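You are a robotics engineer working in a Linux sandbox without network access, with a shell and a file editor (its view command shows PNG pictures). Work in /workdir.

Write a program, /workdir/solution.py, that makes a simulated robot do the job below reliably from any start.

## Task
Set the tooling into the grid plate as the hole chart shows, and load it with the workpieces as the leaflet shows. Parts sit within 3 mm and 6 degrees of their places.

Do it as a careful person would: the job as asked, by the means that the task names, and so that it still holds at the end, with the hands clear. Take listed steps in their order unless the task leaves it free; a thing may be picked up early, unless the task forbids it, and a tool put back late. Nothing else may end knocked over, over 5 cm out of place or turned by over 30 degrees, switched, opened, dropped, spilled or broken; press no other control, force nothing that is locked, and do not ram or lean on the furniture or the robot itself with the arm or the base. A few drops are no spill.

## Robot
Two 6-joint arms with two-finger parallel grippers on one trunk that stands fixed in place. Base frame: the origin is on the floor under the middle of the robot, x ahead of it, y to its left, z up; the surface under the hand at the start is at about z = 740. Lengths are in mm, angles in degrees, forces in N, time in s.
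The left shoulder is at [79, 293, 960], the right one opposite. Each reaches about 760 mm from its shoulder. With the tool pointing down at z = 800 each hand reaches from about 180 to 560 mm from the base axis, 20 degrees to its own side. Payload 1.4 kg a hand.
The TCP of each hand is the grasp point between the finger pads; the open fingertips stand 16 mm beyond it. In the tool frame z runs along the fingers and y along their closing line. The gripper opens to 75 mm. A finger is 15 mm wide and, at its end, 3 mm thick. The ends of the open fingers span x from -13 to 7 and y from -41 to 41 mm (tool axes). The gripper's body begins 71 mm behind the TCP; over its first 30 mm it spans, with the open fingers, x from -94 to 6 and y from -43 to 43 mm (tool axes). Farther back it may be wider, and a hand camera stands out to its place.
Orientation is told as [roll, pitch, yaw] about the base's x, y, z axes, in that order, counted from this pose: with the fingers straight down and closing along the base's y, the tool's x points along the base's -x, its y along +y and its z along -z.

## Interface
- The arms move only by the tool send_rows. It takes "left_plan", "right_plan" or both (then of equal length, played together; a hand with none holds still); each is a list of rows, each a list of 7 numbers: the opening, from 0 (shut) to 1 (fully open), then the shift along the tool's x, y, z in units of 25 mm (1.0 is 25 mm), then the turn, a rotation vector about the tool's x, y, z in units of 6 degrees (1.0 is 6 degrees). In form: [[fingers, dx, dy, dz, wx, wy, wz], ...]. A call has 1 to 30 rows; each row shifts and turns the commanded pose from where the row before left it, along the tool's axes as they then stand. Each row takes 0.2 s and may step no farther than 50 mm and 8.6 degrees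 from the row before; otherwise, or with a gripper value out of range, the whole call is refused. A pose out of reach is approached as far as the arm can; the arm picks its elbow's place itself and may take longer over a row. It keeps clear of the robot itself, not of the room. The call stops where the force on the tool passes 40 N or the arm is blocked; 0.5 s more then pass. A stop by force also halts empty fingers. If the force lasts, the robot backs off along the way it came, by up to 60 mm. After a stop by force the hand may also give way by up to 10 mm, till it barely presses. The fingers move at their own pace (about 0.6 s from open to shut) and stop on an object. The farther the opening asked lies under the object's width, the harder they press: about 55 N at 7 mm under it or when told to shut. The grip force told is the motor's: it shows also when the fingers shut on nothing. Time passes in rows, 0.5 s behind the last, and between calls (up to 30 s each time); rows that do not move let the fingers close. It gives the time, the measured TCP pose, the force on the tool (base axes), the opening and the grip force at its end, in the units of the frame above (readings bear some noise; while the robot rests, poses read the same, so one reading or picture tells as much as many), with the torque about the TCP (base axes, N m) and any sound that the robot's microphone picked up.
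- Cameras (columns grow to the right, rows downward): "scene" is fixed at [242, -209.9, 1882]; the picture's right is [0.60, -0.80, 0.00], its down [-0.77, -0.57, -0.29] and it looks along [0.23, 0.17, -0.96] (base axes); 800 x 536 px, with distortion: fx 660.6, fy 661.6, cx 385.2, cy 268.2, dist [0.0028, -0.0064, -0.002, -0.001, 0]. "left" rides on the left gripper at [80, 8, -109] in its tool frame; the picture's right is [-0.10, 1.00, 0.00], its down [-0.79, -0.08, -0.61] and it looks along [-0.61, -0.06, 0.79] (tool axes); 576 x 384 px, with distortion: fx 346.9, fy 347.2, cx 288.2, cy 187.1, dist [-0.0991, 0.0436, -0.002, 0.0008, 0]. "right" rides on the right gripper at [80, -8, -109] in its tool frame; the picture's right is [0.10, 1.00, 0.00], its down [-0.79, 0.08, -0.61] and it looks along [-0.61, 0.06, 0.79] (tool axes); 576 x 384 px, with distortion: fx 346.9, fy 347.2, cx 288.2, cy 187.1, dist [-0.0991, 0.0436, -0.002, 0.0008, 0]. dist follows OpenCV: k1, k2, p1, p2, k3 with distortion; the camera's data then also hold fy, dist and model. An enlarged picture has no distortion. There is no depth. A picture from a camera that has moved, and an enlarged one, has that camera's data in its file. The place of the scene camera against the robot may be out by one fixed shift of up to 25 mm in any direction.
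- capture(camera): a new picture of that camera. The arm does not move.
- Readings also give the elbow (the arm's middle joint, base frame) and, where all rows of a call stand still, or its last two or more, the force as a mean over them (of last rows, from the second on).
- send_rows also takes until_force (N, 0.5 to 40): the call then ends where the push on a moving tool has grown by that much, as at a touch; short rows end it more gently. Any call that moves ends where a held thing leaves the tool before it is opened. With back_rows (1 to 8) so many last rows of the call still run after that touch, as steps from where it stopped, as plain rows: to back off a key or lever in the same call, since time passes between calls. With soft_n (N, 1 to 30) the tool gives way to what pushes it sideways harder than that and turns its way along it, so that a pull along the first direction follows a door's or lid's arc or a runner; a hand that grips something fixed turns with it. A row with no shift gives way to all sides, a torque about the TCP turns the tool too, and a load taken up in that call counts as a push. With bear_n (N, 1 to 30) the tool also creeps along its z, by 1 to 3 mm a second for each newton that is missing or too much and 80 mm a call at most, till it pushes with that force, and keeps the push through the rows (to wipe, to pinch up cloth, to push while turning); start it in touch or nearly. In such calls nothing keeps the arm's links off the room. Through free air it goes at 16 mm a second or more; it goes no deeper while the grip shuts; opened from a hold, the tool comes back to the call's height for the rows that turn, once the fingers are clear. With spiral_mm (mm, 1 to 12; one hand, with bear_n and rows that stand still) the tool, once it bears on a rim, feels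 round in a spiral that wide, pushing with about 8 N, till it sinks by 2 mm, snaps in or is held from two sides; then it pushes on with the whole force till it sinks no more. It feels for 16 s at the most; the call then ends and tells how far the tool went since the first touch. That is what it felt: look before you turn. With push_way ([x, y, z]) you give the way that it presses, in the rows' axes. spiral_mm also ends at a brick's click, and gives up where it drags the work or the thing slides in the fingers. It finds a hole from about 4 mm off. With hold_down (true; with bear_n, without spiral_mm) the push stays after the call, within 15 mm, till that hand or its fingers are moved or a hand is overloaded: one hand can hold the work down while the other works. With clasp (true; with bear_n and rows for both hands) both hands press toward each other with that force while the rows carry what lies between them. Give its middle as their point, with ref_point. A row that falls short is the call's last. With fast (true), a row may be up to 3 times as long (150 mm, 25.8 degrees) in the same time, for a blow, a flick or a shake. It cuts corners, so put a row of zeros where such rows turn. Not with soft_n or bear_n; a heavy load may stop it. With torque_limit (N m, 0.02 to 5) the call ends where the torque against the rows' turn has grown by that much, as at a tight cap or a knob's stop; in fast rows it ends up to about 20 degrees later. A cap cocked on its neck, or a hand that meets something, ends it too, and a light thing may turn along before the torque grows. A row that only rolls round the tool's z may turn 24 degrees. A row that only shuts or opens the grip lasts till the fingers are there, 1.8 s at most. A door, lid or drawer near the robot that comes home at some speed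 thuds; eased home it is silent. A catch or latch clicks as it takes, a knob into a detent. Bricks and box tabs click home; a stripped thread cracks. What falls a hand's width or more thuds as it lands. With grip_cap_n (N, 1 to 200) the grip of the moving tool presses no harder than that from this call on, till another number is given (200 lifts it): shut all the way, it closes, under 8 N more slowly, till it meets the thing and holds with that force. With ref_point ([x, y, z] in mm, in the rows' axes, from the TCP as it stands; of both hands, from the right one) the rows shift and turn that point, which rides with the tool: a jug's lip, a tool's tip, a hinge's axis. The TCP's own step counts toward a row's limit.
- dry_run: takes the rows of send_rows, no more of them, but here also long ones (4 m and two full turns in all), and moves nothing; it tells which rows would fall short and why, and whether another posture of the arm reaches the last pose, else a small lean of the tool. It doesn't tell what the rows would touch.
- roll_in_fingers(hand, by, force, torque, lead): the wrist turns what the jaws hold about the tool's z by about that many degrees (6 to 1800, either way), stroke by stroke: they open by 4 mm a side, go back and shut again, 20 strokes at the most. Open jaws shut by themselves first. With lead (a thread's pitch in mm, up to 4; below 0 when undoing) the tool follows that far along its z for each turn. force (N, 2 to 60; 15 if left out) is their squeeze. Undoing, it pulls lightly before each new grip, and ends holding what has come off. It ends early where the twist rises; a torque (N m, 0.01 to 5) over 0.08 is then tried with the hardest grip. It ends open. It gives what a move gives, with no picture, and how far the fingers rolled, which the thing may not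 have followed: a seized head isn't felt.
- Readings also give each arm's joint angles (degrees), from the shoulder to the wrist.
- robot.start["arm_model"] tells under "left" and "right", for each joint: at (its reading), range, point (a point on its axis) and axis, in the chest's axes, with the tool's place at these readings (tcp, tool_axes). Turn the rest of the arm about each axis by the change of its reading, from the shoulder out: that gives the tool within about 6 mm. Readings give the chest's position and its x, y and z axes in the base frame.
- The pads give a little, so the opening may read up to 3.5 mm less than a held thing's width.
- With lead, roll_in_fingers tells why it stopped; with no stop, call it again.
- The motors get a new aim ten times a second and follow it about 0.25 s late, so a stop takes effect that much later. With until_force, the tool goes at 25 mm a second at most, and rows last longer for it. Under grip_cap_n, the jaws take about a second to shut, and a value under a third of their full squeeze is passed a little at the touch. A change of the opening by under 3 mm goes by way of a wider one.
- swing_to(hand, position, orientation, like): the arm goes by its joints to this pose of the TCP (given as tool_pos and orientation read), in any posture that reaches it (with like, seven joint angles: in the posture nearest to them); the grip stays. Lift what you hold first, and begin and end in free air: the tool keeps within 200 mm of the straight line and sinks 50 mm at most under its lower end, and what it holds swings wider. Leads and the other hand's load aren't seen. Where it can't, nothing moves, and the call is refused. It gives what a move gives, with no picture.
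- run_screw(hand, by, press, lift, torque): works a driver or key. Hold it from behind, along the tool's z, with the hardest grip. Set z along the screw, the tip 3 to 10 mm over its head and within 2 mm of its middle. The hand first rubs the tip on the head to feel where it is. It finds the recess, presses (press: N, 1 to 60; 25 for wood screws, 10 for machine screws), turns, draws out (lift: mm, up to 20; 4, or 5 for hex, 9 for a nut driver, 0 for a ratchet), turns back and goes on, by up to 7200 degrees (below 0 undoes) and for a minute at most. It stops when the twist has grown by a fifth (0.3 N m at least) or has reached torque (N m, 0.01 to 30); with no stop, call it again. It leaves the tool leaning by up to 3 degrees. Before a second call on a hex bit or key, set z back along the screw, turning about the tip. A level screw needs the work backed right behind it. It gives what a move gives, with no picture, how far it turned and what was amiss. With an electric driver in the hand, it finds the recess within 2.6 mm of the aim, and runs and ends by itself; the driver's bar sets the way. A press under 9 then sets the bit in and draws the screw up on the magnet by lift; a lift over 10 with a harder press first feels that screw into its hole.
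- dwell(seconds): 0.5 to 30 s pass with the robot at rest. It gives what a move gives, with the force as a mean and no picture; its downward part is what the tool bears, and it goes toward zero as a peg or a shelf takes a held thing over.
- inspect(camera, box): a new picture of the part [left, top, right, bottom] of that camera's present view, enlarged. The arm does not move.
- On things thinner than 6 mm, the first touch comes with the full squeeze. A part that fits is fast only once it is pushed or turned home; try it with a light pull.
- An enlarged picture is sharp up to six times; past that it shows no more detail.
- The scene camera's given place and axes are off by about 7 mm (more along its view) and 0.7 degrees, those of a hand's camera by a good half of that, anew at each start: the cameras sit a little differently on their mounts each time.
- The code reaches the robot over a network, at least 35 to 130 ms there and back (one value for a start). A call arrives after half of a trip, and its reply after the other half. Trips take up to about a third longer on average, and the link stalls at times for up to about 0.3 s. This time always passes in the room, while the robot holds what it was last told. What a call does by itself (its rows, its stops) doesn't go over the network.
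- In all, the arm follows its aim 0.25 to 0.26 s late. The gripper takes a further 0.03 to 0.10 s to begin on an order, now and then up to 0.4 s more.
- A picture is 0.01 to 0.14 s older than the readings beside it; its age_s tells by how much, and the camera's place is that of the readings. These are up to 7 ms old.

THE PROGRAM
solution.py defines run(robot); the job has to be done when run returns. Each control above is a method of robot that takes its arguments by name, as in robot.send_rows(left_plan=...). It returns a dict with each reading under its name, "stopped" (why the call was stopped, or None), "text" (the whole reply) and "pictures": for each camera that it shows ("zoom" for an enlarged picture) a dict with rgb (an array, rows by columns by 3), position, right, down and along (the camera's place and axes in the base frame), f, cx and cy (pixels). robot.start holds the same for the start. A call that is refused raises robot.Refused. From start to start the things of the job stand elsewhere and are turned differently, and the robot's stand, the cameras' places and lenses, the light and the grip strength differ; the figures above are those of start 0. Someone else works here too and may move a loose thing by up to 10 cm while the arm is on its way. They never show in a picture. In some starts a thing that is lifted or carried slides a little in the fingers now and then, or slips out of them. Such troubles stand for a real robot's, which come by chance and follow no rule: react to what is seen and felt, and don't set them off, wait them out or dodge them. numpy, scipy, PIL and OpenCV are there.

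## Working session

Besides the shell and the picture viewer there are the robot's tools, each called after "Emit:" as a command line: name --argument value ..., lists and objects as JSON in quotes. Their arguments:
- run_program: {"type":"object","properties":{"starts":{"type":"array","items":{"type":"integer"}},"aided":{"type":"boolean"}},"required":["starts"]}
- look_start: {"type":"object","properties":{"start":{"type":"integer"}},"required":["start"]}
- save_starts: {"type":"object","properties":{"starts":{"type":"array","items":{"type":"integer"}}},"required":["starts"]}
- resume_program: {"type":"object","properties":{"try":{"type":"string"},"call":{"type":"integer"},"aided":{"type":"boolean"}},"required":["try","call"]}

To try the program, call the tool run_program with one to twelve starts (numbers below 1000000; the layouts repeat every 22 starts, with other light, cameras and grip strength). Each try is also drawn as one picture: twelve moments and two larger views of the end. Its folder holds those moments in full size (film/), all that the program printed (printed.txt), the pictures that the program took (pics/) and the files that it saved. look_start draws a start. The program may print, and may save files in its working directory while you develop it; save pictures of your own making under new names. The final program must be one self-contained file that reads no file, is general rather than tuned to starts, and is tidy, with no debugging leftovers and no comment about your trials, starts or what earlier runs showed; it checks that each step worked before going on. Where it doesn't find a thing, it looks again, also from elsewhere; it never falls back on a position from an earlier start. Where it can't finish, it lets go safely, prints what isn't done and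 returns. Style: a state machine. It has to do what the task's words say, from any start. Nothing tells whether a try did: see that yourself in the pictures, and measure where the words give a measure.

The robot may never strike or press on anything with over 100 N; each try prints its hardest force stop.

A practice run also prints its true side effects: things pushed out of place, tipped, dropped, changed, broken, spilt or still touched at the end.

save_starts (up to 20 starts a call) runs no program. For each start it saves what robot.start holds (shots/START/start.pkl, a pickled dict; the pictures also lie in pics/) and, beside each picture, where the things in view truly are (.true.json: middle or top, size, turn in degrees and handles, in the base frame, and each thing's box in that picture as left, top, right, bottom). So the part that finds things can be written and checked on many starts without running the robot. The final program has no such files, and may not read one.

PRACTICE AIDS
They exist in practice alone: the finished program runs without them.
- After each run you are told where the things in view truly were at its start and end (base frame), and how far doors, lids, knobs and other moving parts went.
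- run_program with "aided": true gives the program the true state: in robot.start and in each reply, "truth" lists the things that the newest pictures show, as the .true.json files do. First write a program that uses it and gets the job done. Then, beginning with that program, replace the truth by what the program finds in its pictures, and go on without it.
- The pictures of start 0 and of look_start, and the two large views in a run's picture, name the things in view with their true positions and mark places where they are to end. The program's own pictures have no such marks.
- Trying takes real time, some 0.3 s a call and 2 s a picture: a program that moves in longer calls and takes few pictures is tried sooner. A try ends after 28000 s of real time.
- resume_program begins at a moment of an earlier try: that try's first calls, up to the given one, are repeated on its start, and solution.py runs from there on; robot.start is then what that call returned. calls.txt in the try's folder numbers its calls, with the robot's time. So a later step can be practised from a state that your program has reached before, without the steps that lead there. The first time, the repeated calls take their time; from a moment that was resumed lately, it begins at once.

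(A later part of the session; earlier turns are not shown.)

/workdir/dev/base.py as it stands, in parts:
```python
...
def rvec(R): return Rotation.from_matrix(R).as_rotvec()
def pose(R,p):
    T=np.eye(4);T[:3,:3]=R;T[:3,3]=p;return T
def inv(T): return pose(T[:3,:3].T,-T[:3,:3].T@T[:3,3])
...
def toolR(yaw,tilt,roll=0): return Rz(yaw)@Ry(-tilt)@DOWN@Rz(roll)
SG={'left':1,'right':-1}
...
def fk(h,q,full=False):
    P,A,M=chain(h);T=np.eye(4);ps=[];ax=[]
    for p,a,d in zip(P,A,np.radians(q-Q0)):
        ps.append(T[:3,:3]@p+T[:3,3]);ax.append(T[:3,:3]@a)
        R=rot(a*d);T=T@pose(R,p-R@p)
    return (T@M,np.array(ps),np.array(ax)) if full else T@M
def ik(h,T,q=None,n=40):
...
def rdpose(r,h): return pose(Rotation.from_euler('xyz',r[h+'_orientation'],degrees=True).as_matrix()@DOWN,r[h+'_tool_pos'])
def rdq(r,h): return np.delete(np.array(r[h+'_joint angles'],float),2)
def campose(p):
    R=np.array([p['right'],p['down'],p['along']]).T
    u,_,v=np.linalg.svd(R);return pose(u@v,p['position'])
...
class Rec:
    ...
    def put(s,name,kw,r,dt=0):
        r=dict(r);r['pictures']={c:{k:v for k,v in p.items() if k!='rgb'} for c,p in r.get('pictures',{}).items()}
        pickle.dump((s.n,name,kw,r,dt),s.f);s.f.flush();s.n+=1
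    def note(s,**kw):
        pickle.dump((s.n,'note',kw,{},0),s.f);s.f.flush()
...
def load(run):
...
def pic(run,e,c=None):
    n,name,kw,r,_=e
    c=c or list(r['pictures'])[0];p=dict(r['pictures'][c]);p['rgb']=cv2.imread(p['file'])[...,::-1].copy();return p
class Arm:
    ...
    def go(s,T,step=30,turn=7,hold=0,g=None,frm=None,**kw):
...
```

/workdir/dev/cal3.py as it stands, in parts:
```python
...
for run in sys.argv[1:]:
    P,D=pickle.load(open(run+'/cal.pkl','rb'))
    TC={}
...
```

```bash
cd /workdir
cat > dev/e3.py <<'E'
def fineq(r,h):
    q0=rdq(r,h);T=rdpose(r,h);C,ps,ax=fk(h,q0,True)
    J=np.r_[np.radians(np.cross(ax,C[:3,3]-ps).T)/.1,ax.T/.04,np.eye(6)/.04]
    e=np.r_[(T[:3,3]-C[:3,3])/.1,np.degrees(rvec(T[:3,:3]@C[:3,:3].T))/.04,np.zeros(6)]
    return q0+np.linalg.lstsq(J,e)[0]
def joints(a,qs,tag=None,**kw):
    rows=[]
    for q in qs:
        N=fk(a.h,q);D=inv(a.cmd)@N;a.cmd=N
        rows.append([float(x) for x in [a.g,*(D[:3,3]/25),*(np.degrees(rvec(D[:3,:3]))/6)]])
    a.r=a.rb.send_rows(**{a.h+'_plan':rows},**kw)
    q=fineq(a.r,a.h);C,ps,ax=fk(a.h,q,True)
    tau=np.cross(ax,C[:3,3]-ps)@a.r[a.h+'_ft_force']/1000+ax@a.r[a.h+'_torque']
    a.rb.note(tag=tag,h=a.h,qc=np.array(qs[-1]),q=q,tau=tau,t=a.r['time_s'])
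    return q
def run(robot):
    rb=Rec(robot);a=Arm(rb,'left');rng=np.random.default_rng(0)
    Arm(rb,'right').go(pose(toolR(-40,0),[250,-480,980]))
    T=pose(toolR(-20,25),[540,150,860]);a.go(T);q0,_=ik('left',T)
    for x in np.r_[np.arange(0,20),np.arange(20,-20,-1),np.arange(-20,10)]*.1:
        joints(a,[q0+x*np.array([.5,1.2,-1,1,1,1])],'ramp')
    b=np.array([.3,1.1,.8,.7,.65,.6])
    for tag in ('d12','d24','d12x2','side'):
        for k in range(8):
            joints(a,[q0+rng.uniform(-1.5,1.5,6)]*2,'away')
            q=q0+rng.uniform(-.2,.2,6);sg=np.array([1,1,-1,1,1,1])
            if tag=='d12': qs=[q]+[q+sg*b*x*(-1)**i for i,x in enumerate(np.linspace(2,.5,12))]+[q]
            if tag=='d24': qs=[q]+[q+sg*b*x*(-1)**i for i,x in enumerate(np.linspace(2,.5,24))]+[q]
            if tag=='d12x2': qs=[q]+[q+sg*b*x*(-1)**(i//2) for i,x in enumerate(np.linspace(1.5,.5,24))]+[q]
            if tag=='side': qs=[q,q-sg*2,q-sg*2]+[q+sg*(b-x) for x in np.linspace(1,0,8)]+[q+sg*b]+[q]
            joints(a,qs,tag)
E
cat dev/base.py dev/e3.py > solution.py
cat > dev/a3.py <<'E'
import sys;sys.path.insert(0,'/workdir/dev')
from base import *
from PIL import Image,ImageDraw
im=Image.new('RGB',(1500,250*len(sys.argv[1:])),'white');dr=ImageDraw.Draw(im)
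for k,run in enumerate(sys.argv[1:]):
    N=[e[2] for e in load(run) if e[1]=='note']
    R=[n for n in N if n['tag']=='ramp'];q0=R[0]['qc']
    for j in range(6):
        pts=[(125+250*j+(n['qc']-q0)[j]*50*(2 if j==0 else 1),125+250*k-(n['q']-q0)[j]*50*(2 if j==0 else 1)) for n in R]
        dr.line([(250*j,250*k+250),(250*j+250,250*k)],fill='gray');dr.line(pts,fill='blue')
        for x,y in pts: dr.ellipse([x-1.5,y-1.5,x+1.5,y+1.5],fill='red')
    E=np.array([n['q']-n['qc'] for n in N]);Tq=np.array([n['tau'] for n in N])
    print('k',np.array([np.polyfit(E[:,j],Tq[:,j],1) for j in range(6)]).T*[[57.3],[1]],np.array([np.std(Tq[:,j]-np.polyval(np.polyfit(E[:,j],Tq[:,j],1),E[:,j])) for j in range(6)]))
    for tag in dict.fromkeys(n['tag'] for n in N):
        if tag in('ramp','away'):continue
        E=np.array([n['q']-n['qc'] for n in N if n['tag']==tag]);X=np.array([(fk(n['h'],n['q'])-fk(n['h'],n['qc']))[:3,3] for n in N if n['tag']==tag])
        print(tag,E.mean(0),E.std(0),X.mean(0),X.std(0))
im.save('/tmp/m.png')
E
```

```text
(no output)
```

Emit:
run_program --starts '[13,11]' --aided true

```text
start 13: the program ran to its end; ended at 257 s after 156 calls; force stops 0; side effects: none; picture: runs/007_start13/film.png
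truly, at the start (base frame, mm): vee block middle [645.0, 500.0, 758.0], turned 93.0 degrees; vee block middle [482.0, 506.0, 758.0], turned 35.0 degrees; stepped shaft middle [518.0, -159.0, 764.0], turned 162.0 degrees; support stud middle [645.0, 209.0, 746.0], turned -35.0 degrees; support stud middle [483.0, 200.0, 756.0], turned -22.0 degrees; support stud middle [341.0, 193.0, 756.0], turned 4.0 degrees; support stud middle [668.0, 229.0, 746.0], turned 85.0 degrees; blank nameplate middle [529.0, -255.0, 761.0], turned -94.0 degrees; ring mandrel middle [326.0, 370.0, 757.0], turned -126.0 degrees; brass bearing ring middle [413.0, -109.0, 747.0], turned 106.0 degrees; ring mandrel middle [279.0, 231.0, 757.0], turned 15.0 degrees; black bearing ring middle [387.0, -168.0, 747.0], turned 85.0 degrees; knob nest middle [348.0, 98.0, 752.0], turned 139.0 degrees; green knob middle [604.0, -374.0, 750.0], turned -38.0 degrees; blue knob middle [407.0, -24.0, 750.0], turned 116.0 degrees; orange knob middle [553.0, -345.0, 750.0], turned -111.0 degrees
truly, at the end (base frame, mm): vee block middle [645.0, 500.0, 758.0], turned 93.0 degrees; vee block middle [482.0, 506.0, 758.0], turned 35.0 degrees; stepped shaft middle [518.0, -159.0, 764.0], turned 162.0 degrees; support stud middle [645.0, 209.0, 746.0], turned -35.0 degrees; support stud middle [483.0, 200.0, 756.0], turned -22.0 degrees; support stud middle [341.0, 193.0, 756.0], turned 4.0 degrees; support stud middle [668.0, 229.0, 746.0], turned 85.0 degrees; blank nameplate middle [529.0, -255.0, 761.0], turned -94.0 degrees; ring mandrel middle [326.0, 370.0, 757.0], turned -126.0 degrees; brass bearing ring middle [413.0, -109.0, 747.0], turned 106.0 degrees; ring mandrel middle [279.0, 231.0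, 757.0], turned 15.0 degrees; black bearing ring middle [387.0, -168.0, 747.0], turned 85.0 degrees; knob nest middle [348.0, 98.0, 752.0], turned 139.0 degrees; green knob middle [604.0, -374.0, 750.0], turned -38.0 degrees; blue knob middle [407.0, -24.0, 750.0], turned 116.0 degrees; orange knob middle [553.0, -345.0, 750.0], turned -111.0 degrees

start 11: the program ran to its end; ended at 249 s after 156 calls; force stops 0; side effects: none; picture: runs/007_start11/film.png
truly, at the start (base frame, mm): vee block middle [471.0, 504.0, 758.0], turned -178.0 degrees; vee block middle [374.0, 444.0, 758.0], turned -51.0 degrees; stepped shaft middle [390.0, -56.0, 752.0], turned -124.0 degrees; support stud middle [539.0, 447.0, 756.0], turned -108.0 degrees; support stud middle [509.0, 456.0, 756.0], turned -177.0 degrees; support stud middle [335.0, 98.0, 756.0], turned -15.0 degrees; support stud middle [388.0, 59.0, 756.0], turned 20.0 degrees; blank nameplate middle [530.0, -292.0, 761.0], turned -90.0 degrees; ring mandrel middle [369.0, 300.0, 757.0], turned -131.0 degrees; brass bearing ring middle [625.0, -251.0, 759.0], turned 179.0 degrees; ring mandrel middle [662.0, 63.0, 757.0], turned 51.0 degrees; black bearing ring middle [570.0, -417.0, 747.0], turned -115.0 degrees; knob nest middle [354.0, 145.0, 752.0], turned 2.0 degrees; green knob middle [585.0, -116.0, 752.0], turned 0.0 degrees; blue knob middle [632.0, -399.0, 750.0], turned -46.0 degrees; orange knob middle [455.0, -153.0, 762.0], turned 58.0 degrees
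truly, at the end (base frame, mm): vee block middle [471.0, 504.0, 758.0], turned -178.0 degrees; vee block middle [374.0, 444.0, 758.0], turned -51.0 degrees; stepped shaft middle [390.0, -56.0, 752.0], turned -124.0 degrees; support stud middle [539.0, 447.0, 756.0], turned -108.0 degrees; support stud middle [509.0, 456.0, 756.0], turned -177.0 degrees; support stud middle [335.0, 98.0, 756.0], turned -15.0 degrees; support stud middle [388.0, 59.0, 756.0], turned 20.0 degrees; blank nameplate middle [530.0, -292.0, 761.0], turned -90.0 degrees; ring mandrel middle [369.0, 300.0, 757.0], turned -131.0 degrees; brass bearing ring middle [625.0, -251.0, 759.0], turned 179.0 degrees; ring mandrel middle [662.0, 63.0, 757.0], turned 51.0 degrees; black bearing ring middle [570.0, -417.0, 747.0], turned -115.0 degrees; knob nest middle [354.0, 145.0, 752.0], turned 2.0 degrees; green knob middle [585.0, -116.0, 752.0], turned 0.0 degrees; blue knob middle [632.0, -399.0, 750.0], turned -46.0 degrees; orange knob middle [455.0, -153.0, 762.0], turned 58.0 degrees
```

```bash
cd /workdir; python dev/a3.py runs/007_*
```

```text
k [[ 20.15  -2.99  30.94 -27.91  -2.36   2.87]
 [  0.01   0.1    0.16   0.12   0.01  -0.01]] [0.25 0.41 0.72 0.56 0.08 0.03]
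d12 [-0.    0.11  0.15 -0.09  0.06  0.06] [0.1  0.17 0.33 0.15 0.11 0.1 ] [-0.51  0.34 -1.61] [1.01 0.7  0.99]
d24 [-0.03  0.23  0.08 -0.04  0.04  0.04] [0.09 0.16 0.14 0.12 0.11 0.06] [-0.53  0.52 -2.33] [0.59 0.57 1.01]
d12x2 [-0.02  0.46 -0.3   0.21  0.12  0.25] [0.06 0.14 0.31 0.25 0.06 0.19] [-0.04  0.39 -2.48] [0.85 0.41 1.43]
side [-0.05  0.46 -0.79  0.64  0.1   0.65] [0.06 0.15 0.26 0.19 0.09 0.1 ] [ 0.64  0.04 -0.38] [0.54 0.53 0.69]
k [[ 25.87  -1.99  42.29 -27.95  -3.46   3.3 ]
 [ -0.01   0.11   0.14   0.12   0.    -0.  ]] [0.26 0.43 0.74 0.6  0.08 0.03]
d12 [0.03 0.17 0.1  0.03 0.03 0.04] [0.04 0.06 0.15 0.17 0.1  0.09] [-0.98  0.08 -2.04] [0.4  0.27 0.57]
d24 [ 0.01  0.23 -0.05  0.08  0.06  0.  ] [0.06 0.08 0.12 0.1  0.1  0.11] [-0.44  0.25 -1.8 ] [0.48 0.48 0.93]
d12x2 [-0.    0.43 -0.44  0.31  0.02  0.15] [0.08 0.11 0.18 0.18 0.11 0.11] [ 0.21 -0.1  -1.59] [0.54 0.69 0.76]
side [-0.09  0.37 -0.81  0.64  0.05  0.5 ] [0.1  0.11 0.2  0.19 0.16 0.09] [1.01 0.26 0.5 ] [0.44 0.79 0.42]
```

View /tmp/m.png

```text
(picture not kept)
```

```bash
cd /workdir; cat > dev/a3b.py <<'E'
import sys;sys.path.insert(0,'/workdir/dev')
from base import *
L=load(sys.argv[1]);E=[];F=[]
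for a,b in zip(L,L[1:]):
    if b[1]=='note':
        n=b[2];r=a[3];E.append(n['q']-n['qc']);F.append(np.r_[r['left_ft_force'],r['left_torque']])
        if len(E)==1:q0=n['qc'];print(q0)
        A,B=fk('left',n['q']),fk('left',n['qc'])
        if 14<len(E)<52: print(round(n['qc'][3]-q0[3],1),n['q']-q0,(A-B)[:3,3].round(1),np.degrees(rvec(A[:3,:3]@B[:3,:3].T)),r['left_ft_force'],r['time_s'])
E=np.array(E);F=np.array(F);X=np.c_[E,np.ones(len(E))];W=np.linalg.lstsq(X,F)[0];print(W.T,(F-X@W).std(0))
C,ps,ax=fk('left',q0,True);print(np.radians(np.cross(ax,C[:3,3]-ps).T))
E
python dev/a3b.py runs/007_start13
```

```text
[17.18 41.89 75.65 37.49 88.81 -2.55]
1.4 [ 0.46  0.67 -0.97  1.1   1.07  0.95] [1.3 1.1 6.5] [-0.38 -0.81 -0.3 ] [-1.2, 0.7, 1.0] 16.5
1.5 [ 0.5   0.69 -1.02  1.13  1.09  0.97] [1.4 1.  7.1] [-0.46 -0.9  -0.4 ] [-1.9, 0.7, -0.6] 17.3
1.6 [ 0.52  0.72 -0.97  1.1   1.05  1.02] [1.4 1.  7.2] [-0.59 -0.93 -0.46] [-1.2, 1.2, 0.8] 18.1
1.7 [ 0.6   1.39 -1.45  1.62  1.19  1.16] [0.6 1.  4.2] [-0.39 -0.37 -0.45] [-3.3, 1.6, 0.1] 18.9
1.8 [ 0.6   1.4  -1.46  1.61  1.19  1.16] [0.8 1.1 4.8] [-0.48 -0.48 -0.53] [-2.7, 0.7, 1.1] 19.7
1.9 [ 0.6   1.42 -1.51  1.65  1.19  1.16] [1.1 1.3 5.4] [-0.57 -0.57 -0.61] [-2.6, 1.0, 0.2] 20.5
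2.0 [ 0.62  1.48 -1.52  1.64  1.19  1.17] [1.2 1.3 5.5] [-0.64 -0.62 -0.7 ] [-2.1, 1.5, -0.5] 21.3
1.9 [ 0.63  1.47 -1.52  1.64  1.19  1.17] [1.  1.1 5. ] [-0.56 -0.53 -0.63] [-2.8, 1.6, -0.7] 22.1
1.8 [ 0.63  1.47 -1.52  1.64  1.19  1.17] [0.8 0.9 4.4] [-0.47 -0.44 -0.54] [-1.8, 1.8, 0.5] 23.0
1.7 [ 0.62  1.61 -1.7   1.66  1.19  1.17] [1.2 0.6 3.6] [-0.39 -0.36 -0.46] [-3.3, 2.3, -0.1] 23.8
1.6 [ 0.61  1.61 -1.71  1.66  1.19  1.16] [1.1 0.5 3.1] [-0.3  -0.28 -0.38] [-3.3, 0.3, 0.0] 24.6
1.5 [ 0.57  1.64 -1.48  1.18  1.14  1.14] [1.7 0.3 1.6] [-0.32 -0.38 -0.29] [-2.2, 0.6, 0.5] 25.5
1.4 [ 0.61  1.61 -1.49  1.2   1.19  1.16] [ 1.5 -0.1  1.2] [-0.2  -0.31 -0.21] [-0.3, 0.2, -0.4] 26.3
1.3 [ 0.61  1.62 -1.49  1.19  1.19  1.16] [ 1.3 -0.2  0.6] [-0.12 -0.21 -0.13] [0.2, 1.4, 0.2] 27.1
1.2 [ 0.61  1.62 -1.49  1.19  1.19  1.16] [ 1.1 -0.4 -0. ] [-0.03 -0.11 -0.05] [0.8, -0.1, -0.3] 27.9
1.1 [ 0.55  1.59 -1.49  1.21  1.12  1.13] [ 1.1 -0.3 -0.3] [ 0.   -0.01  0.04] [1.4, -0.8, -0.3] 28.7
1.0 [ 0.55  1.61 -1.49  1.2   1.12  1.13] [ 0.9 -0.4 -1.1] [0.09 0.1  0.13] [0.3, -0.3, 0.1] 29.5
0.9 [ 0.31  1.53 -1.46  1.2   0.8   1.02] [ 1.   0.5 -1.1] [-0.08  0.22  0.21] [4.3, -1.8, 0.6] 30.3
0.8 [ 0.42  1.54 -1.47  1.25  0.8   1.02] [ 0.4 -0.5 -1.8] [0.03 0.38 0.19] [0.8, -0.8, 0.2] 31.1
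0.7 [ 0.4   1.54 -1.46  1.26  0.82  1.06] [ 0.2 -0.4 -2.4] [0.11 0.48 0.33] [0.3, -1.0, 0.0] 31.9
0.6 [ 0.38  1.55 -1.04  0.83  0.8   0.96] [-0.3 -0.3 -4.9] [0.22 0.58 0.33] [2.8, -1.1, 0.0] 32.7
0.5 [ 0.33  1.55 -1.03  0.83  0.78  0.93] [-0.4 -0.1 -5.5] [0.3  0.68 0.43] [2.8, -1.6, -0.3] 33.5
0.4 [ 0.32  1.54 -1.07  0.89  0.78  0.93] [-0.6 -0.2 -5.9] [0.4  0.81 0.52] [1.8, -1.3, 0.4] 34.4
0.3 [ 0.31  1.54 -1.05  0.89  0.78  0.92] [-0.8 -0.3 -6.5] [0.48 0.92 0.61] [2.1, -0.3, -0.5] 35.2
0.2 [ 0.27  1.18 -0.14  0.14  0.38  0.43] [-2.  -0.6 -8.2] [0.35 0.88 0.11] [4.5, -1.5, 0.0] 36.0
0.1 [ 0.26  1.17 -0.14  0.15  0.38  0.42] [-2.2 -0.7 -8.7] [0.43 0.97 0.2 ] [2.8, -1.1, -0.4] 36.8
0.0 [ 0.26  1.15 -0.12  0.13  0.38  0.42] [-2.4 -0.9 -9.2] [0.51 1.07 0.28] [3.1, -1.9, -1.1] 37.6
-0.1 [ 0.25  1.11 -0.11  0.13  0.38  0.42] [-2.5 -1.  -9.5] [0.58 1.14 0.37] [3.1, -0.7, -0.4] 38.4
-0.2 [ 0.19  1.1  -0.12  0.13  0.18  0.24] [ -2.6  -1.  -10. ] [0.56 1.26 0.28] [3.6, -1.0, -0.7] 39.2
-0.3 [ 0.2   1.05 -0.14  0.2   0.18  0.25] [ -2.8  -1.4 -10. ] [0.64 1.35 0.35] [1.8, -1.2, -0.8] 40.0
-0.4 [ 0.2   1.07 -0.13  0.15  0.18  0.25] [ -2.9  -1.5 -10.8] [0.72 1.44 0.44] [2.2, -0.7, -1.2] 40.8
-0.5 [ 0.15  0.51  0.19 -0.07  0.01  0.05] [-2.8 -1.7 -8.1] [0.59 1.12 0.31] [-1.5, -0.3, -1.5] 41.6
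-0.6 [ 0.14  0.42  0.24 -0.12 -0.16 -0.06] [-2.9 -2.2 -8.2] [0.54 1.17 0.24] [2.7, -1.0, 0.1] 42.5
-0.7 [ 0.05  0.4   0.24 -0.11 -0.17 -0.1 ] [-2.8 -1.6 -8.6] [0.62 1.26 0.37] [3.9, -2.0, 0.4] 43.3
-0.8 [ 0.06  0.39  0.25 -0.1  -0.12 -0.1 ] [-3.1 -1.7 -9.2] [0.75 1.36 0.47] [0.8, -1.6, -1.2] 44.1
-0.9 [ 0.01  0.39  0.23 -0.1  -0.34 -0.22] [-3.2 -2.1 -9.7] [0.68 1.49 0.4 ] [2.5, -0.4, -0.3] 44.9
-1.0 [-0.03 -0.2   0.93 -0.7  -0.31 -0.42] [-3.2 -1.7 -8.4] [0.72 1.08 0.36] [3.2, -1.7, -0.2] 45.7
[[-0.11  1.68 -1.07 -0.98 -0.15  0.89 -0.32]
 [-0.74 -0.59  0.3   0.04 -0.32  0.03  0.13]
 [ 0.1  -0.61 -0.54 -0.1   0.19 -0.04 -0.12]
 [-0.    0.01  0.01  0.02  0.03 -0.02 -0.  ]
 [-0.01  0.    0.02  0.05 -0.02  0.01 -0.01]
 [ 0.01  0.01  0.01  0.01  0.01  0.04  0.  ]] [1.95 0.78 0.59 0.03 0.03 0.03]
[[-2.62 -1.67 -4.94 -3.94  0.87 -0.26]
 [-8.38  0.52  1.53  1.22  2.77 -0.72]
 [-0.   -8.43 -5.35 -1.08 -0.02 -0.  ]]
```

```bash
cd /workdir; python - <<'E'
s=open('dev/e3.py').read().split('def run')[0]
s+='''
def run(robot):
    rb=Rec(robot);a=Arm(rb,'left')
    T=pose(toolR(-20,25),[480,200,880]);a.go(T)
    def raw(row,n,**kw):
        A=a.T;a.r=rb.send_rows(left_plan=[row]*n,**kw);D=inv(A)@a.T
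        print(row,n,D[:3,3],np.degrees(rvec(D[:3,:3])),a.r['time_s'],a.r['stopped'])
    raw([1,0,.1,0,0,0,0],8)
    for v in (.004,.004,.004,.014,.014,.014,.016,.016,.016): raw([1,0,v,0,0,0,0],30)
    raw([1,0,0,0,0,0,.1],8)
    for v in (.004,.004,.004,.014,.014,.014,.016,.016,.016): raw([1,0,0,0,0,0,v],30)
    A=a.T
    for i in range(30): a.r=rb.send_rows(left_plan=[[1,0,0.014,0,0,0,.014]])
    D=inv(A)@a.T;print('single',D[:3,3],np.degrees(rvec(D[:3,:3])))
    for p in ([480,200,880],[480,200,880],[480,205,880],[400,300,900]):
        a.r=rb.swing_to(hand='left',position=p,orientation=[0,-25,-20]);print(a.r['left_tool_pos'],a.r['left_orientation'],a.r['time_s'])
        raw([1,0,0,0,0,0,0],1)
'''
open('dev/e4.py','w').write(s)
E
cat dev/base.py dev/e4.py > solution.py
```

```text
(no output)
```

Emit:
run_program --starts '[13]' --aided true

```text
start 13: the program ran to its end; ended at 157 s after 59 calls; force stops 0; side effects: none; picture: runs/008_start13/film.png
truly, at the start (base frame, mm): vee block middle [645.0, 500.0, 758.0], turned 93.0 degrees; vee block middle [482.0, 506.0, 758.0], turned 35.0 degrees; stepped shaft middle [518.0, -159.0, 764.0], turned 162.0 degrees; support stud middle [645.0, 209.0, 746.0], turned -35.0 degrees; support stud middle [483.0, 200.0, 756.0], turned -22.0 degrees; support stud middle [341.0, 193.0, 756.0], turned 4.0 degrees; support stud middle [668.0, 229.0, 746.0], turned 85.0 degrees; blank nameplate middle [529.0, -255.0, 761.0], turned -94.0 degrees; ring mandrel middle [326.0, 370.0, 757.0], turned -126.0 degrees; brass bearing ring middle [413.0, -109.0, 747.0], turned 106.0 degrees; ring mandrel middle [279.0, 231.0, 757.0], turned 15.0 degrees; black bearing ring middle [387.0, -168.0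, 747.0], turned 85.0 degrees; knob nest middle [348.0, 98.0, 752.0], turned 139.0 degrees; green knob middle [604.0, -374.0, 750.0], turned -38.0 degrees; blue knob middle [407.0, -24.0, 750.0], turned 116.0 degrees; orange knob middle [553.0, -345.0, 750.0], turned -111.0 degrees
truly, at the end (base frame, mm): vee block middle [645.0, 500.0, 758.0], turned 93.0 degrees; vee block middle [482.0, 506.0, 758.0], turned 35.0 degrees; stepped shaft middle [518.0, -159.0, 764.0], turned 162.0 degrees; support stud middle [645.0, 209.0, 746.0], turned -35.0 degrees; support stud middle [483.0, 200.0, 756.0], turned -22.0 degrees; support stud middle [341.0, 193.0, 756.0], turned 4.0 degrees; support stud middle [668.0, 229.0, 746.0], turned 85.0 degrees; blank nameplate middle [529.0, -255.0, 761.0], turned -94.0 degrees; ring mandrel middle [326.0, 370.0, 757.0], turned -126.0 degrees; brass bearing ring middle [413.0, -109.0, 747.0], turned 106.0 degrees; ring mandrel middle [279.0, 231.0, 757.0], turned 15.0 degrees; black bearing ring middle [387.0, -168.0, 747.0], turned 85.0 degrees; knob nest middle [348.0, 98.0, 752.0], turned 139.0 degrees; green knob middle [604.0, -374.0, 750.0], turned -38.0 degrees; blue knob middle [407.0, -24.0, 750.0], turned 116.0 degrees; orange knob middle [553.0, -345.0, 750.0], turned -111.0 degrees
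[1, 0, 0.1, 0, 0, 0, 0] 8 [ 2.49 19.25  2.02] [-0.2 -0.  -0. ] 4.1 None
[1, 0, 0.004, 0, 0, 0, 0] 30 [0.01 3.01 0.24] [ 0.06  0.   -0.09] 10.7 None
[1, 0, 0.004, 0, 0, 0, 0] 30 [0.67 3.34 0.37] [ 0.04 -0.    0.09] 17.3 None
[1, 0, 0.004, 0, 0, 0, 0] 30 [-0.17  3.58  0.11] [-0.14  0.   -0.09] 23.9 None
[1, 0, 0.014, 0, 0, 0, 0] 30 [-1.3  12.05  0.38] [-0.06 -0.3   0.09] 30.5 None
[1, 0, 0.014, 0, 0, 0, 0] 30 [-1.62 11.71  0.23] [-0.  -0.3 -0. ] 37.1 None
[1, 0, 0.014, 0, 0, 0, 0] 30 [ 0.04 12.56 -0.44] [0. 0. 0.] 43.8 None
[1, 0, 0.016, 0, 0, 0, 0] 30 [-0.65 11.31  1.1 ] [-0.1 -0.  -0. ] 50.4 None
[1, 0, 0.016, 0, 0, 0, 0] 30 [ 0.4  11.92 -0.38] [ 0.04 -0.    0.09] 57.0 None
[1, 0, 0.016, 0, 0, 0, 0] 30 [-0.33 13.07  0.76] [-0.1 -0.  -0. ] 63.6 None
[1, 0, 0, 0, 0, 0, 0.1] 8 [-1.16  0.91  0.02] [0.46 0.17 4.52] 65.8 None
[1, 0, 0, 0, 0, 0, 0.004] 30 [0.91 1.05 0.05] [0.07 0.08 0.37] 72.4 None
[1, 0, 0, 0, 0, 0, 0.004] 30 [-0.04  0.13  0.03] [-0.06 -0.04  0.72] 79.0 None
[1, 0, 0, 0, 0, 0, 0.004] 30 [ 0.13 -0.24  0.26] [0.16 0.07 0.55] 85.7 None
[1, 0, 0, 0, 0, 0, 0.014] 30 [ 0.47 -0.05  0.99] [0.06 0.16 2.28] 92.3 None
[1, 0, 0, 0, 0, 0, 0.014] 30 [-0.01  0.87 -0.27] [0.09 0.01 2.37] 98.9 None
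[1, 0, 0, 0, 0, 0, 0.014] 30 [ 2.28 -1.05  1.95] [0.21 0.31 2.04] 105.5 None
[1, 0, 0, 0, 0, 0, 0.016] 30 [ 0.83 -0.69  0.99] [0.34 0.27 3.06] 112.1 None
[1, 0, 0, 0, 0, 0, 0.016] 30 [ 2.02 -0.6   1.57] [0.23 0.23 2.9 ] 118.7 None
[1, 0, 0, 0, 0, 0, 0.016] 30 [-0.62 -0.9   0.8 ] [0.21 0.14 3.19] 125.3 None
single [-4.34 11.31 -5.18] [-0.93 -0.82  2.95]
[478.4, 199.7, 873.2] [-0.6, -23.7, -20.4] 151.1
[1, 0, 0, 0, 0, 0, 0] 1 [-0.81 -0.91 -0.73] [-0.06 -0.1   0.09] 151.9 None
[478.4, 198.7, 874.2] [-0.5, -23.8, -20.5] 152.7
[1, 0, 0, 0, 0, 0, 0] 1 [0. 0. 0.] [0. 0. 0.] 153.5 None
[478.2, 201.2, 874.5] [-0.5, -23.8, -20.3] 154.3
[1, 0, 0, 0, 0, 0, 0] 1 [0. 0. 0.] [0. 0. 0.] 155.1 None
[402.6, 300.4, 898.2] [0.3, -24.6, -19.8] 156.2
[1, 0, 0, 0, 0, 0, 0] 1 [-0.1   0.19 -0.39] [0. 0. 0.] 157.0 None
```

```bash
cd /workdir
cat > src/a_core.py <<'E'
"""Set the tooling into the grid plate and load it with the workpieces.

All geometry is kept in the plate's frame: the origin is on the table under the
middle of the plate, x runs along the rising row numbers, y toward column A and
z up.  Lengths are in mm and angles in degrees.  The plate's holes calibrate the
arms and cameras; parts are found by fitting their outlines to several pictures.
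"""
import itertools

import cv2
import numpy as np
from scipy.spatial import ConvexHull, cKDTree
from scipy.spatial.transform import Rotation

cv2.setNumThreads(1)

# ---------------------------------------------------------------- rigid motions

EX, EY, EZ = np.eye(3)


def unit(v):
    v = np.asarray(v, float)
    return v / np.maximum(np.linalg.norm(v, axis=-1, keepdims=True), 1e-12)


def norm(v):
    return np.linalg.norm(v, axis=-1)


def axis_turn(axis, degrees):
    angle = np.radians(degrees)
    i, j = (axis + 1) % 3, (axis + 2) % 3
    R = np.zeros(np.shape(angle) + (3, 3))
    R[..., axis, axis] = 1
    R[..., i, i] = R[..., j, j] = np.cos(angle)
    R[..., j, i] = np.sin(angle)
    R[..., i, j] = -R[..., j, i]
    return R


def rx(degrees):
    return axis_turn(0, degrees)


def ry(degrees):
    return axis_turn(1, degrees)


def rz(degrees):
    return axis_turn(2, degrees)


def turn(vector):
    """Rotation matrix of a rotation vector."""
    return Rotation.from_rotvec(np.array(vector, float), degrees=True).as_matrix()


def turn_vector(R):
    return Rotation.from_matrix(R).as_rotvec(degrees=True)


def angle_between(a, b):
    return np.degrees(np.arccos(np.clip(np.sum(unit(a) * unit(b), -1), -1, 1)))


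def turn_onto(a, b):
    """The shortest rotation that takes direction a to direction b."""
    return turn(unit(np.cross(a, b) + 1e-9 * EX) * angle_between(a, b))


def heading(v):
    return np.degrees(np.arctan2(v[..., 1], v[..., 0]))


def pose(R=np.eye(3), p=(0, 0, 0)):
    p = np.asarray(p, float)
    T = np.zeros(np.broadcast_shapes(R.shape[:-2], p.shape[:-1]) + (4, 4))
    T[..., :3, :3], T[..., :3, 3], T[..., 3, 3] = R, p, 1
    return T


def inverse(T):
    R = np.swapaxes(T[..., :3, :3], -1, -2)
    return pose(R, -(R @ T[..., :3, 3:])[..., 0])


def apply(T, points):
    points = np.asarray(points, float)
    if points.ndim == 1:
        return T[..., :3, :3] @ points + T[..., :3, 3]
    return points @ np.swapaxes(T[..., :3, :3], -1, -2) + T[..., None, :3, 3]


def shifted(T, step):
    return pose(T[..., :3, :3], T[..., :3, 3] + step)


def nudged(T, twist):
    """T shifted by twist[:3] and turned about its own origin by twist[3:]."""
    return pose(turn(twist[3:]) @ T[:3, :3], T[:3, 3] + twist[:3])


def difference(A, B):
    """The twist that takes pose B to pose A."""
    R = A[..., :3, :3] @ np.swapaxes(B[..., :3, :3], -1, -2)
    return np.concatenate([A[..., :3, 3] - B[..., :3, 3], turn_vector(R)], -1)


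def grid(*values):
    """All combinations of the given values, one flat array for each argument."""
    return [a.ravel().astype(float) for a in np.meshgrid(*values, indexing="ij")]


# ------------------------------------------------------------------- kinematics
# An arm's frame lies on its first axis at shoulder height.  Its six angles are
# zero with the upper arm upright, the forearm ahead and the fingers down.

DOWN = np.diag([-1.0, 1.0, -1.0])
SHOULDER, UPPER_ARM = np.array([20.0, 0, 0]), np.array([0, 0, 264.0])
FOREARM, WRIST = np.array([245.0, 0, 60.05]), np.array([0, 0, -74.05])
HAND = np.array([-44.0, 0, -166.27])
LOWEST = np.array([-140, -80, -68, -174, -84, -114.0])
HIGHEST = np.array([140, 112, 80, -5, 84, 114.0])


def chain(q):
    """Tool pose, and a point on each joint's axis with that axis, for angles q."""
    R1 = rz(q[..., 0])
    R2 = R1 @ ry(q[..., 1])
    R3 = R2 @ ry(q[..., 2])
    R4 = R3 @ ry(q[..., 3])
    R5 = R4 @ rx(q[..., 4])
    R6 = R5 @ rz(q[..., 5])
    shoulder = R1 @ SHOULDER
    elbow = shoulder + R2 @ UPPER_ARM
    wrist = elbow + R3 @ FOREARM
    hand = wrist + R4 @ WRIST
    points = np.stack([0 * hand, shoulder, elbow, wrist, hand, hand], -2)
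    axes = np.stack([R1[..., 2], R1[..., 1], R1[..., 1], R1[..., 1], R4[..., 0], R5[..., 2]], -2)
    return pose(R6 @ DOWN, hand + R6 @ HAND), points, axes


def forward(q):
    return chain(q)[0]


def jacobian(q, at=None):
    """Twist of the tool (or of the point at, riding on it) per degree of each joint."""
    T, points, axes = chain(q)
    at = T[:3, 3] if at is None else at
    return np.vstack([np.radians(np.cross(axes, at - points)).T, axes.T])


def backward(T):
    """Joint angles for tool poses; a pose that is too far gives a straight elbow."""
    R = T[..., :3, :3] @ DOWN
    hand = T[..., :3, 3] - R @ HAND
    q1 = heading(hand)
    R = rz(-q1) @ R
    pitch = np.degrees(np.arctan2(R[..., 0, 2], R[..., 2, 2]))
    q5 = np.degrees(np.arcsin(np.clip(-R[..., 1, 2], -1, 1)))
    q6 = np.degrees(np.arctan2(R[..., 1, 0], R[..., 1, 1]))
    wrist = (rz(-q1) @ hand[..., None])[..., 0] - ry(pitch) @ WRIST - SHOULDER
    a, b = norm(UPPER_ARM), norm(FOREARM)
    bend = np.arccos(np.clip((norm(wrist) ** 2 - a * a - b * b) / (2 * a * b), -1, 1))
    q2 = np.degrees(np.arctan2(wrist[..., 0], wrist[..., 2])
                    - np.arctan2(b * np.sin(bend), a + b * np.cos(bend)))
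    q3 = np.degrees(bend - np.arctan2(FOREARM[0], FOREARM[2]))
    return np.stack([q1, q2, q3, pitch - q2 - q3, q5, q6], -1)


def joint_room(q):
    """Degrees left to the nearest joint limit."""
    return np.minimum(q - LOWEST, HIGHEST - q).min(-1)


def weight_torque(q):
    """Rough torque (N m) of the arm's own weight about each joint."""
    T, p, axes = chain(q)
    masses = [(1.5, (p[..., 1, :] + p[..., 2, :]) / 2), (1.0, (p[..., 2, :] + p[..., 3, :]) / 2),
              (0.5, (p[..., 3, :] + p[..., 4, :]) / 2), (0.4, apply(T, [-44, 0, -131])),
              (0.7, apply(T, [-44, 0, -90]))]
    torque = np.zeros(q.shape)
    for last, (mass, at) in enumerate(masses, 2):
        lever = at[..., None, :] - p
        moment = lever[..., 0] * axes[..., 1] - lever[..., 1] * axes[..., 0]
        torque[..., :last] += 9.81e-3 * mass * moment[..., :last]
    return torque


class Calibration:
    """Where a hand and its camera truly are, given the angles that the motors read."""

    PLAY = np.array([0.15, 0.03, 0.0, 0.0, 0.09, 0.05])
    SAG = np.array([0, 0.04, 0.03, 0.3, 0.6, 0])
    WOBBLE = np.array([0.04, 0.025, 0.025, 0.03, 0.04, 0.03])
    # Expected size of each error: base pose, joint zeros, sag, camera mount.
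    SPREAD = np.array([30, 30, 15, 1, 1.5, 3, 1, 2, 2, 3, 3, 3,
                       1e-3, 0.03, 0.03, 0.1, 0.2, 1e-3, 3, 3, 4, 0.3, 0.3, 0.3])

    def __init__(self, base, mount):
        self.given_base, self.given_mount = base, mount
        self.samples = []
        self.use(np.zeros(len(self.SPREAD)))

    def use(self, errors):
        self.errors = errors
        self.base = nudged(self.given_base, errors[:6])
        self.zeros, self.sag = errors[6:12], self.SAG + errors[12:18]
        self.mount = nudged(self.given_mount, errors[18:])

    def bent(self, q):
        return self.zeros + self.sag * weight_torque(q)

    def tool(self, q):
        return self.base @ forward(q + self.bent(q))

    def angles(self, T):
        q = backward(inverse(self.base) @ T)
        return q - self.bent(q - self.zeros)

    def camera_spread(self, q, wobble):
        """Covariance of the camera's pose where each joint may be off by wobble."""
        J = jacobian(q, (forward(q) @ self.mount)[:3, 3]) * wobble
        J = np.kron(np.eye(2), self.base[:3, :3]) @ J
        return J @ J.T + np.diag([0.1] * 3 + [0.015] * 3) ** 2

    def learn(self, q, camera, covariance):
        """Add a camera pose measured on the plate and fit the errors anew."""
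        spread = covariance + self.camera_spread(q, self.WOBBLE)
        self.samples.append((q, camera, np.linalg.inv(np.linalg.cholesky(spread))))
        angles, cameras, whiten = map(np.array, zip(*self.samples))

        def misfit(errors):
            self.use(errors)
            return (whiten @ difference(self.tool(angles) @ self.mount, cameras)[..., None])[..., 0]

        errors = self.errors
        for round_ in range(3):
            r = misfit(errors)
            trust = 1 / np.sqrt(1 + min(round_, 1) * (norm(r)[:, None] / 6) ** 2)
            J = np.stack([((misfit(errors + 1e-3 * step) - r) * trust).ravel() * 1e3
                          for step in np.diag(self.SPREAD)], 1)
            pull = J.T @ (r * trust).ravel() + errors / self.SPREAD
            errors = errors - self.SPREAD * np.linalg.solve(J.T @ J + np.eye(len(errors)), pull)
        return norm(misfit(errors))
E
cat > dev/t_cal.py <<'E'
import sys;sys.path.insert(0,'/workdir/dev');sys.path.insert(0,'/workdir/src')
import base,pickle
from a_core import *
def canon(q,h):
    s=base.SG[h];return (q-[0,0,90,90,90,0])*[-s,1,1,1,s,s]
def fine(r,h,w=(.1,.04,.04)):
    q=canon(base.rdq(r,h),h);T=shifted(base.rdpose(r,h),-np.array([60,300*base.SG[h],959.9]))
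    W=1/np.repeat(w,[3,3,6])
    return q+np.linalg.lstsq(np.vstack([jacobian(q),np.eye(6)])*W[:,None],np.r_[difference(T,forward(q)),np.zeros(6)]*W)[0]
for run in sys.argv[1:]:
    P,D=pickle.load(open(run+'/cal.pkl','rb'));L=base.load(run)
    for h in base.SG:
        B=pose(p=[60,300*base.SG[h],959.9]);m=L[0][3]['arm_model'][h]
        mount=inverse(pose(np.array(m['tool_axes']).T,np.array(m['tcp'])+[0,0,959.9]))@base.campose(L[0][3]['pictures'][h])
        d=[x for x in D if x['h']==h];print(mount[:3,3])
        for x in d: x['r']=[e[3] for e in L if e[1]=='send_rows' and np.allclose(base.rdpose(e[3],h),x['tool'])][0]
        for name,f in (('cam',lambda x:backward(inverse(B)@x['read']@inverse(mount))),('tool',lambda x:backward(inverse(B)@x['tool'])),('fine',lambda x:fine(x['r'],h)),('joint',lambda x:canon(base.rdq(x['r'],h),h))):
            c=Calibration(inverse(P)@B,mount)
            for x in d:
                q=f(x);q=q-np.clip(q-canon(x['qprev'],h),-c.PLAY,c.PLAY)
                r=c.learn(q,x['T'],np.diag([.1]*3+[.02]*3)**2)
            E=np.array([difference(c.tool(q),T@inverse(c.mount)) for q,T,_ in c.samples])[r<10]
            print(run,h,name,len(E),np.median(r).round(2),E.std(0),c.errors[:6] if name=='cam' else '')
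E
python dev/t_cal.py runs/006_start1{3,4}
```

```text
[  80.15    8.36 -110.01]
runs/006_start13 left cam 26 1.82 [0.14 0.25 0.26 0.04 0.03 0.04] [ 17.35 -23.94  -7.95  -0.06  -1.47  -0.07]
runs/006_start13 left tool 26 2.46 [0.14 0.31 0.31 0.05 0.06 0.05] 
runs/006_start13 left fine 26 2.0 [0.14 0.29 0.3  0.05 0.05 0.05] 
runs/006_start13 left joint 26 2.4 [0.27 0.33 0.34 0.06 0.06 0.06] 
[  80.34   -6.83 -109.52]
runs/006_start13 right cam 28 1.92 [0.27 0.27 0.35 0.03 0.05 0.06] [ 22.42 -22.89  -8.92   0.02  -1.4    0.5 ]
runs/006_start13 right tool 28 2.44 [0.36 0.35 0.42 0.04 0.06 0.08] 
runs/006_start13 right fine 28 2.1 [0.36 0.35 0.42 0.04 0.06 0.07] 
runs/006_start13 right joint 28 2.72 [0.36 0.46 0.49 0.06 0.07 0.08] 
[  80.56    8.34 -110.02]
runs/006_start14 left cam 28 1.75 [0.21 0.27 0.34 0.02 0.04 0.04] [-3.89 -1.31 -7.5   0.02 -0.7   0.43]
runs/006_start14 left tool 28 2.15 [0.2  0.27 0.33 0.04 0.05 0.06] 
runs/006_start14 left fine 28 1.89 [0.2  0.26 0.33 0.03 0.05 0.05] 
runs/006_start14 left joint 28 2.3 [0.3  0.33 0.43 0.05 0.07 0.05] 
[  80.68   -7.32 -109.5 ]
runs/006_start14 right cam 28 1.81 [0.2  0.19 0.41 0.04 0.04 0.03] [-1.05  2.89 -5.98  0.13 -1.16  1.18]
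runs/006_start14 right tool 28 2.11 [0.22 0.17 0.42 0.05 0.04 0.04] 
runs/006_start14 right fine 28 1.77 [0.21 0.16 0.42 0.05 0.05 0.04] 
runs/006_start14 right joint 28 2.51 [0.28 0.26 0.51 0.06 0.07 0.06] 
```

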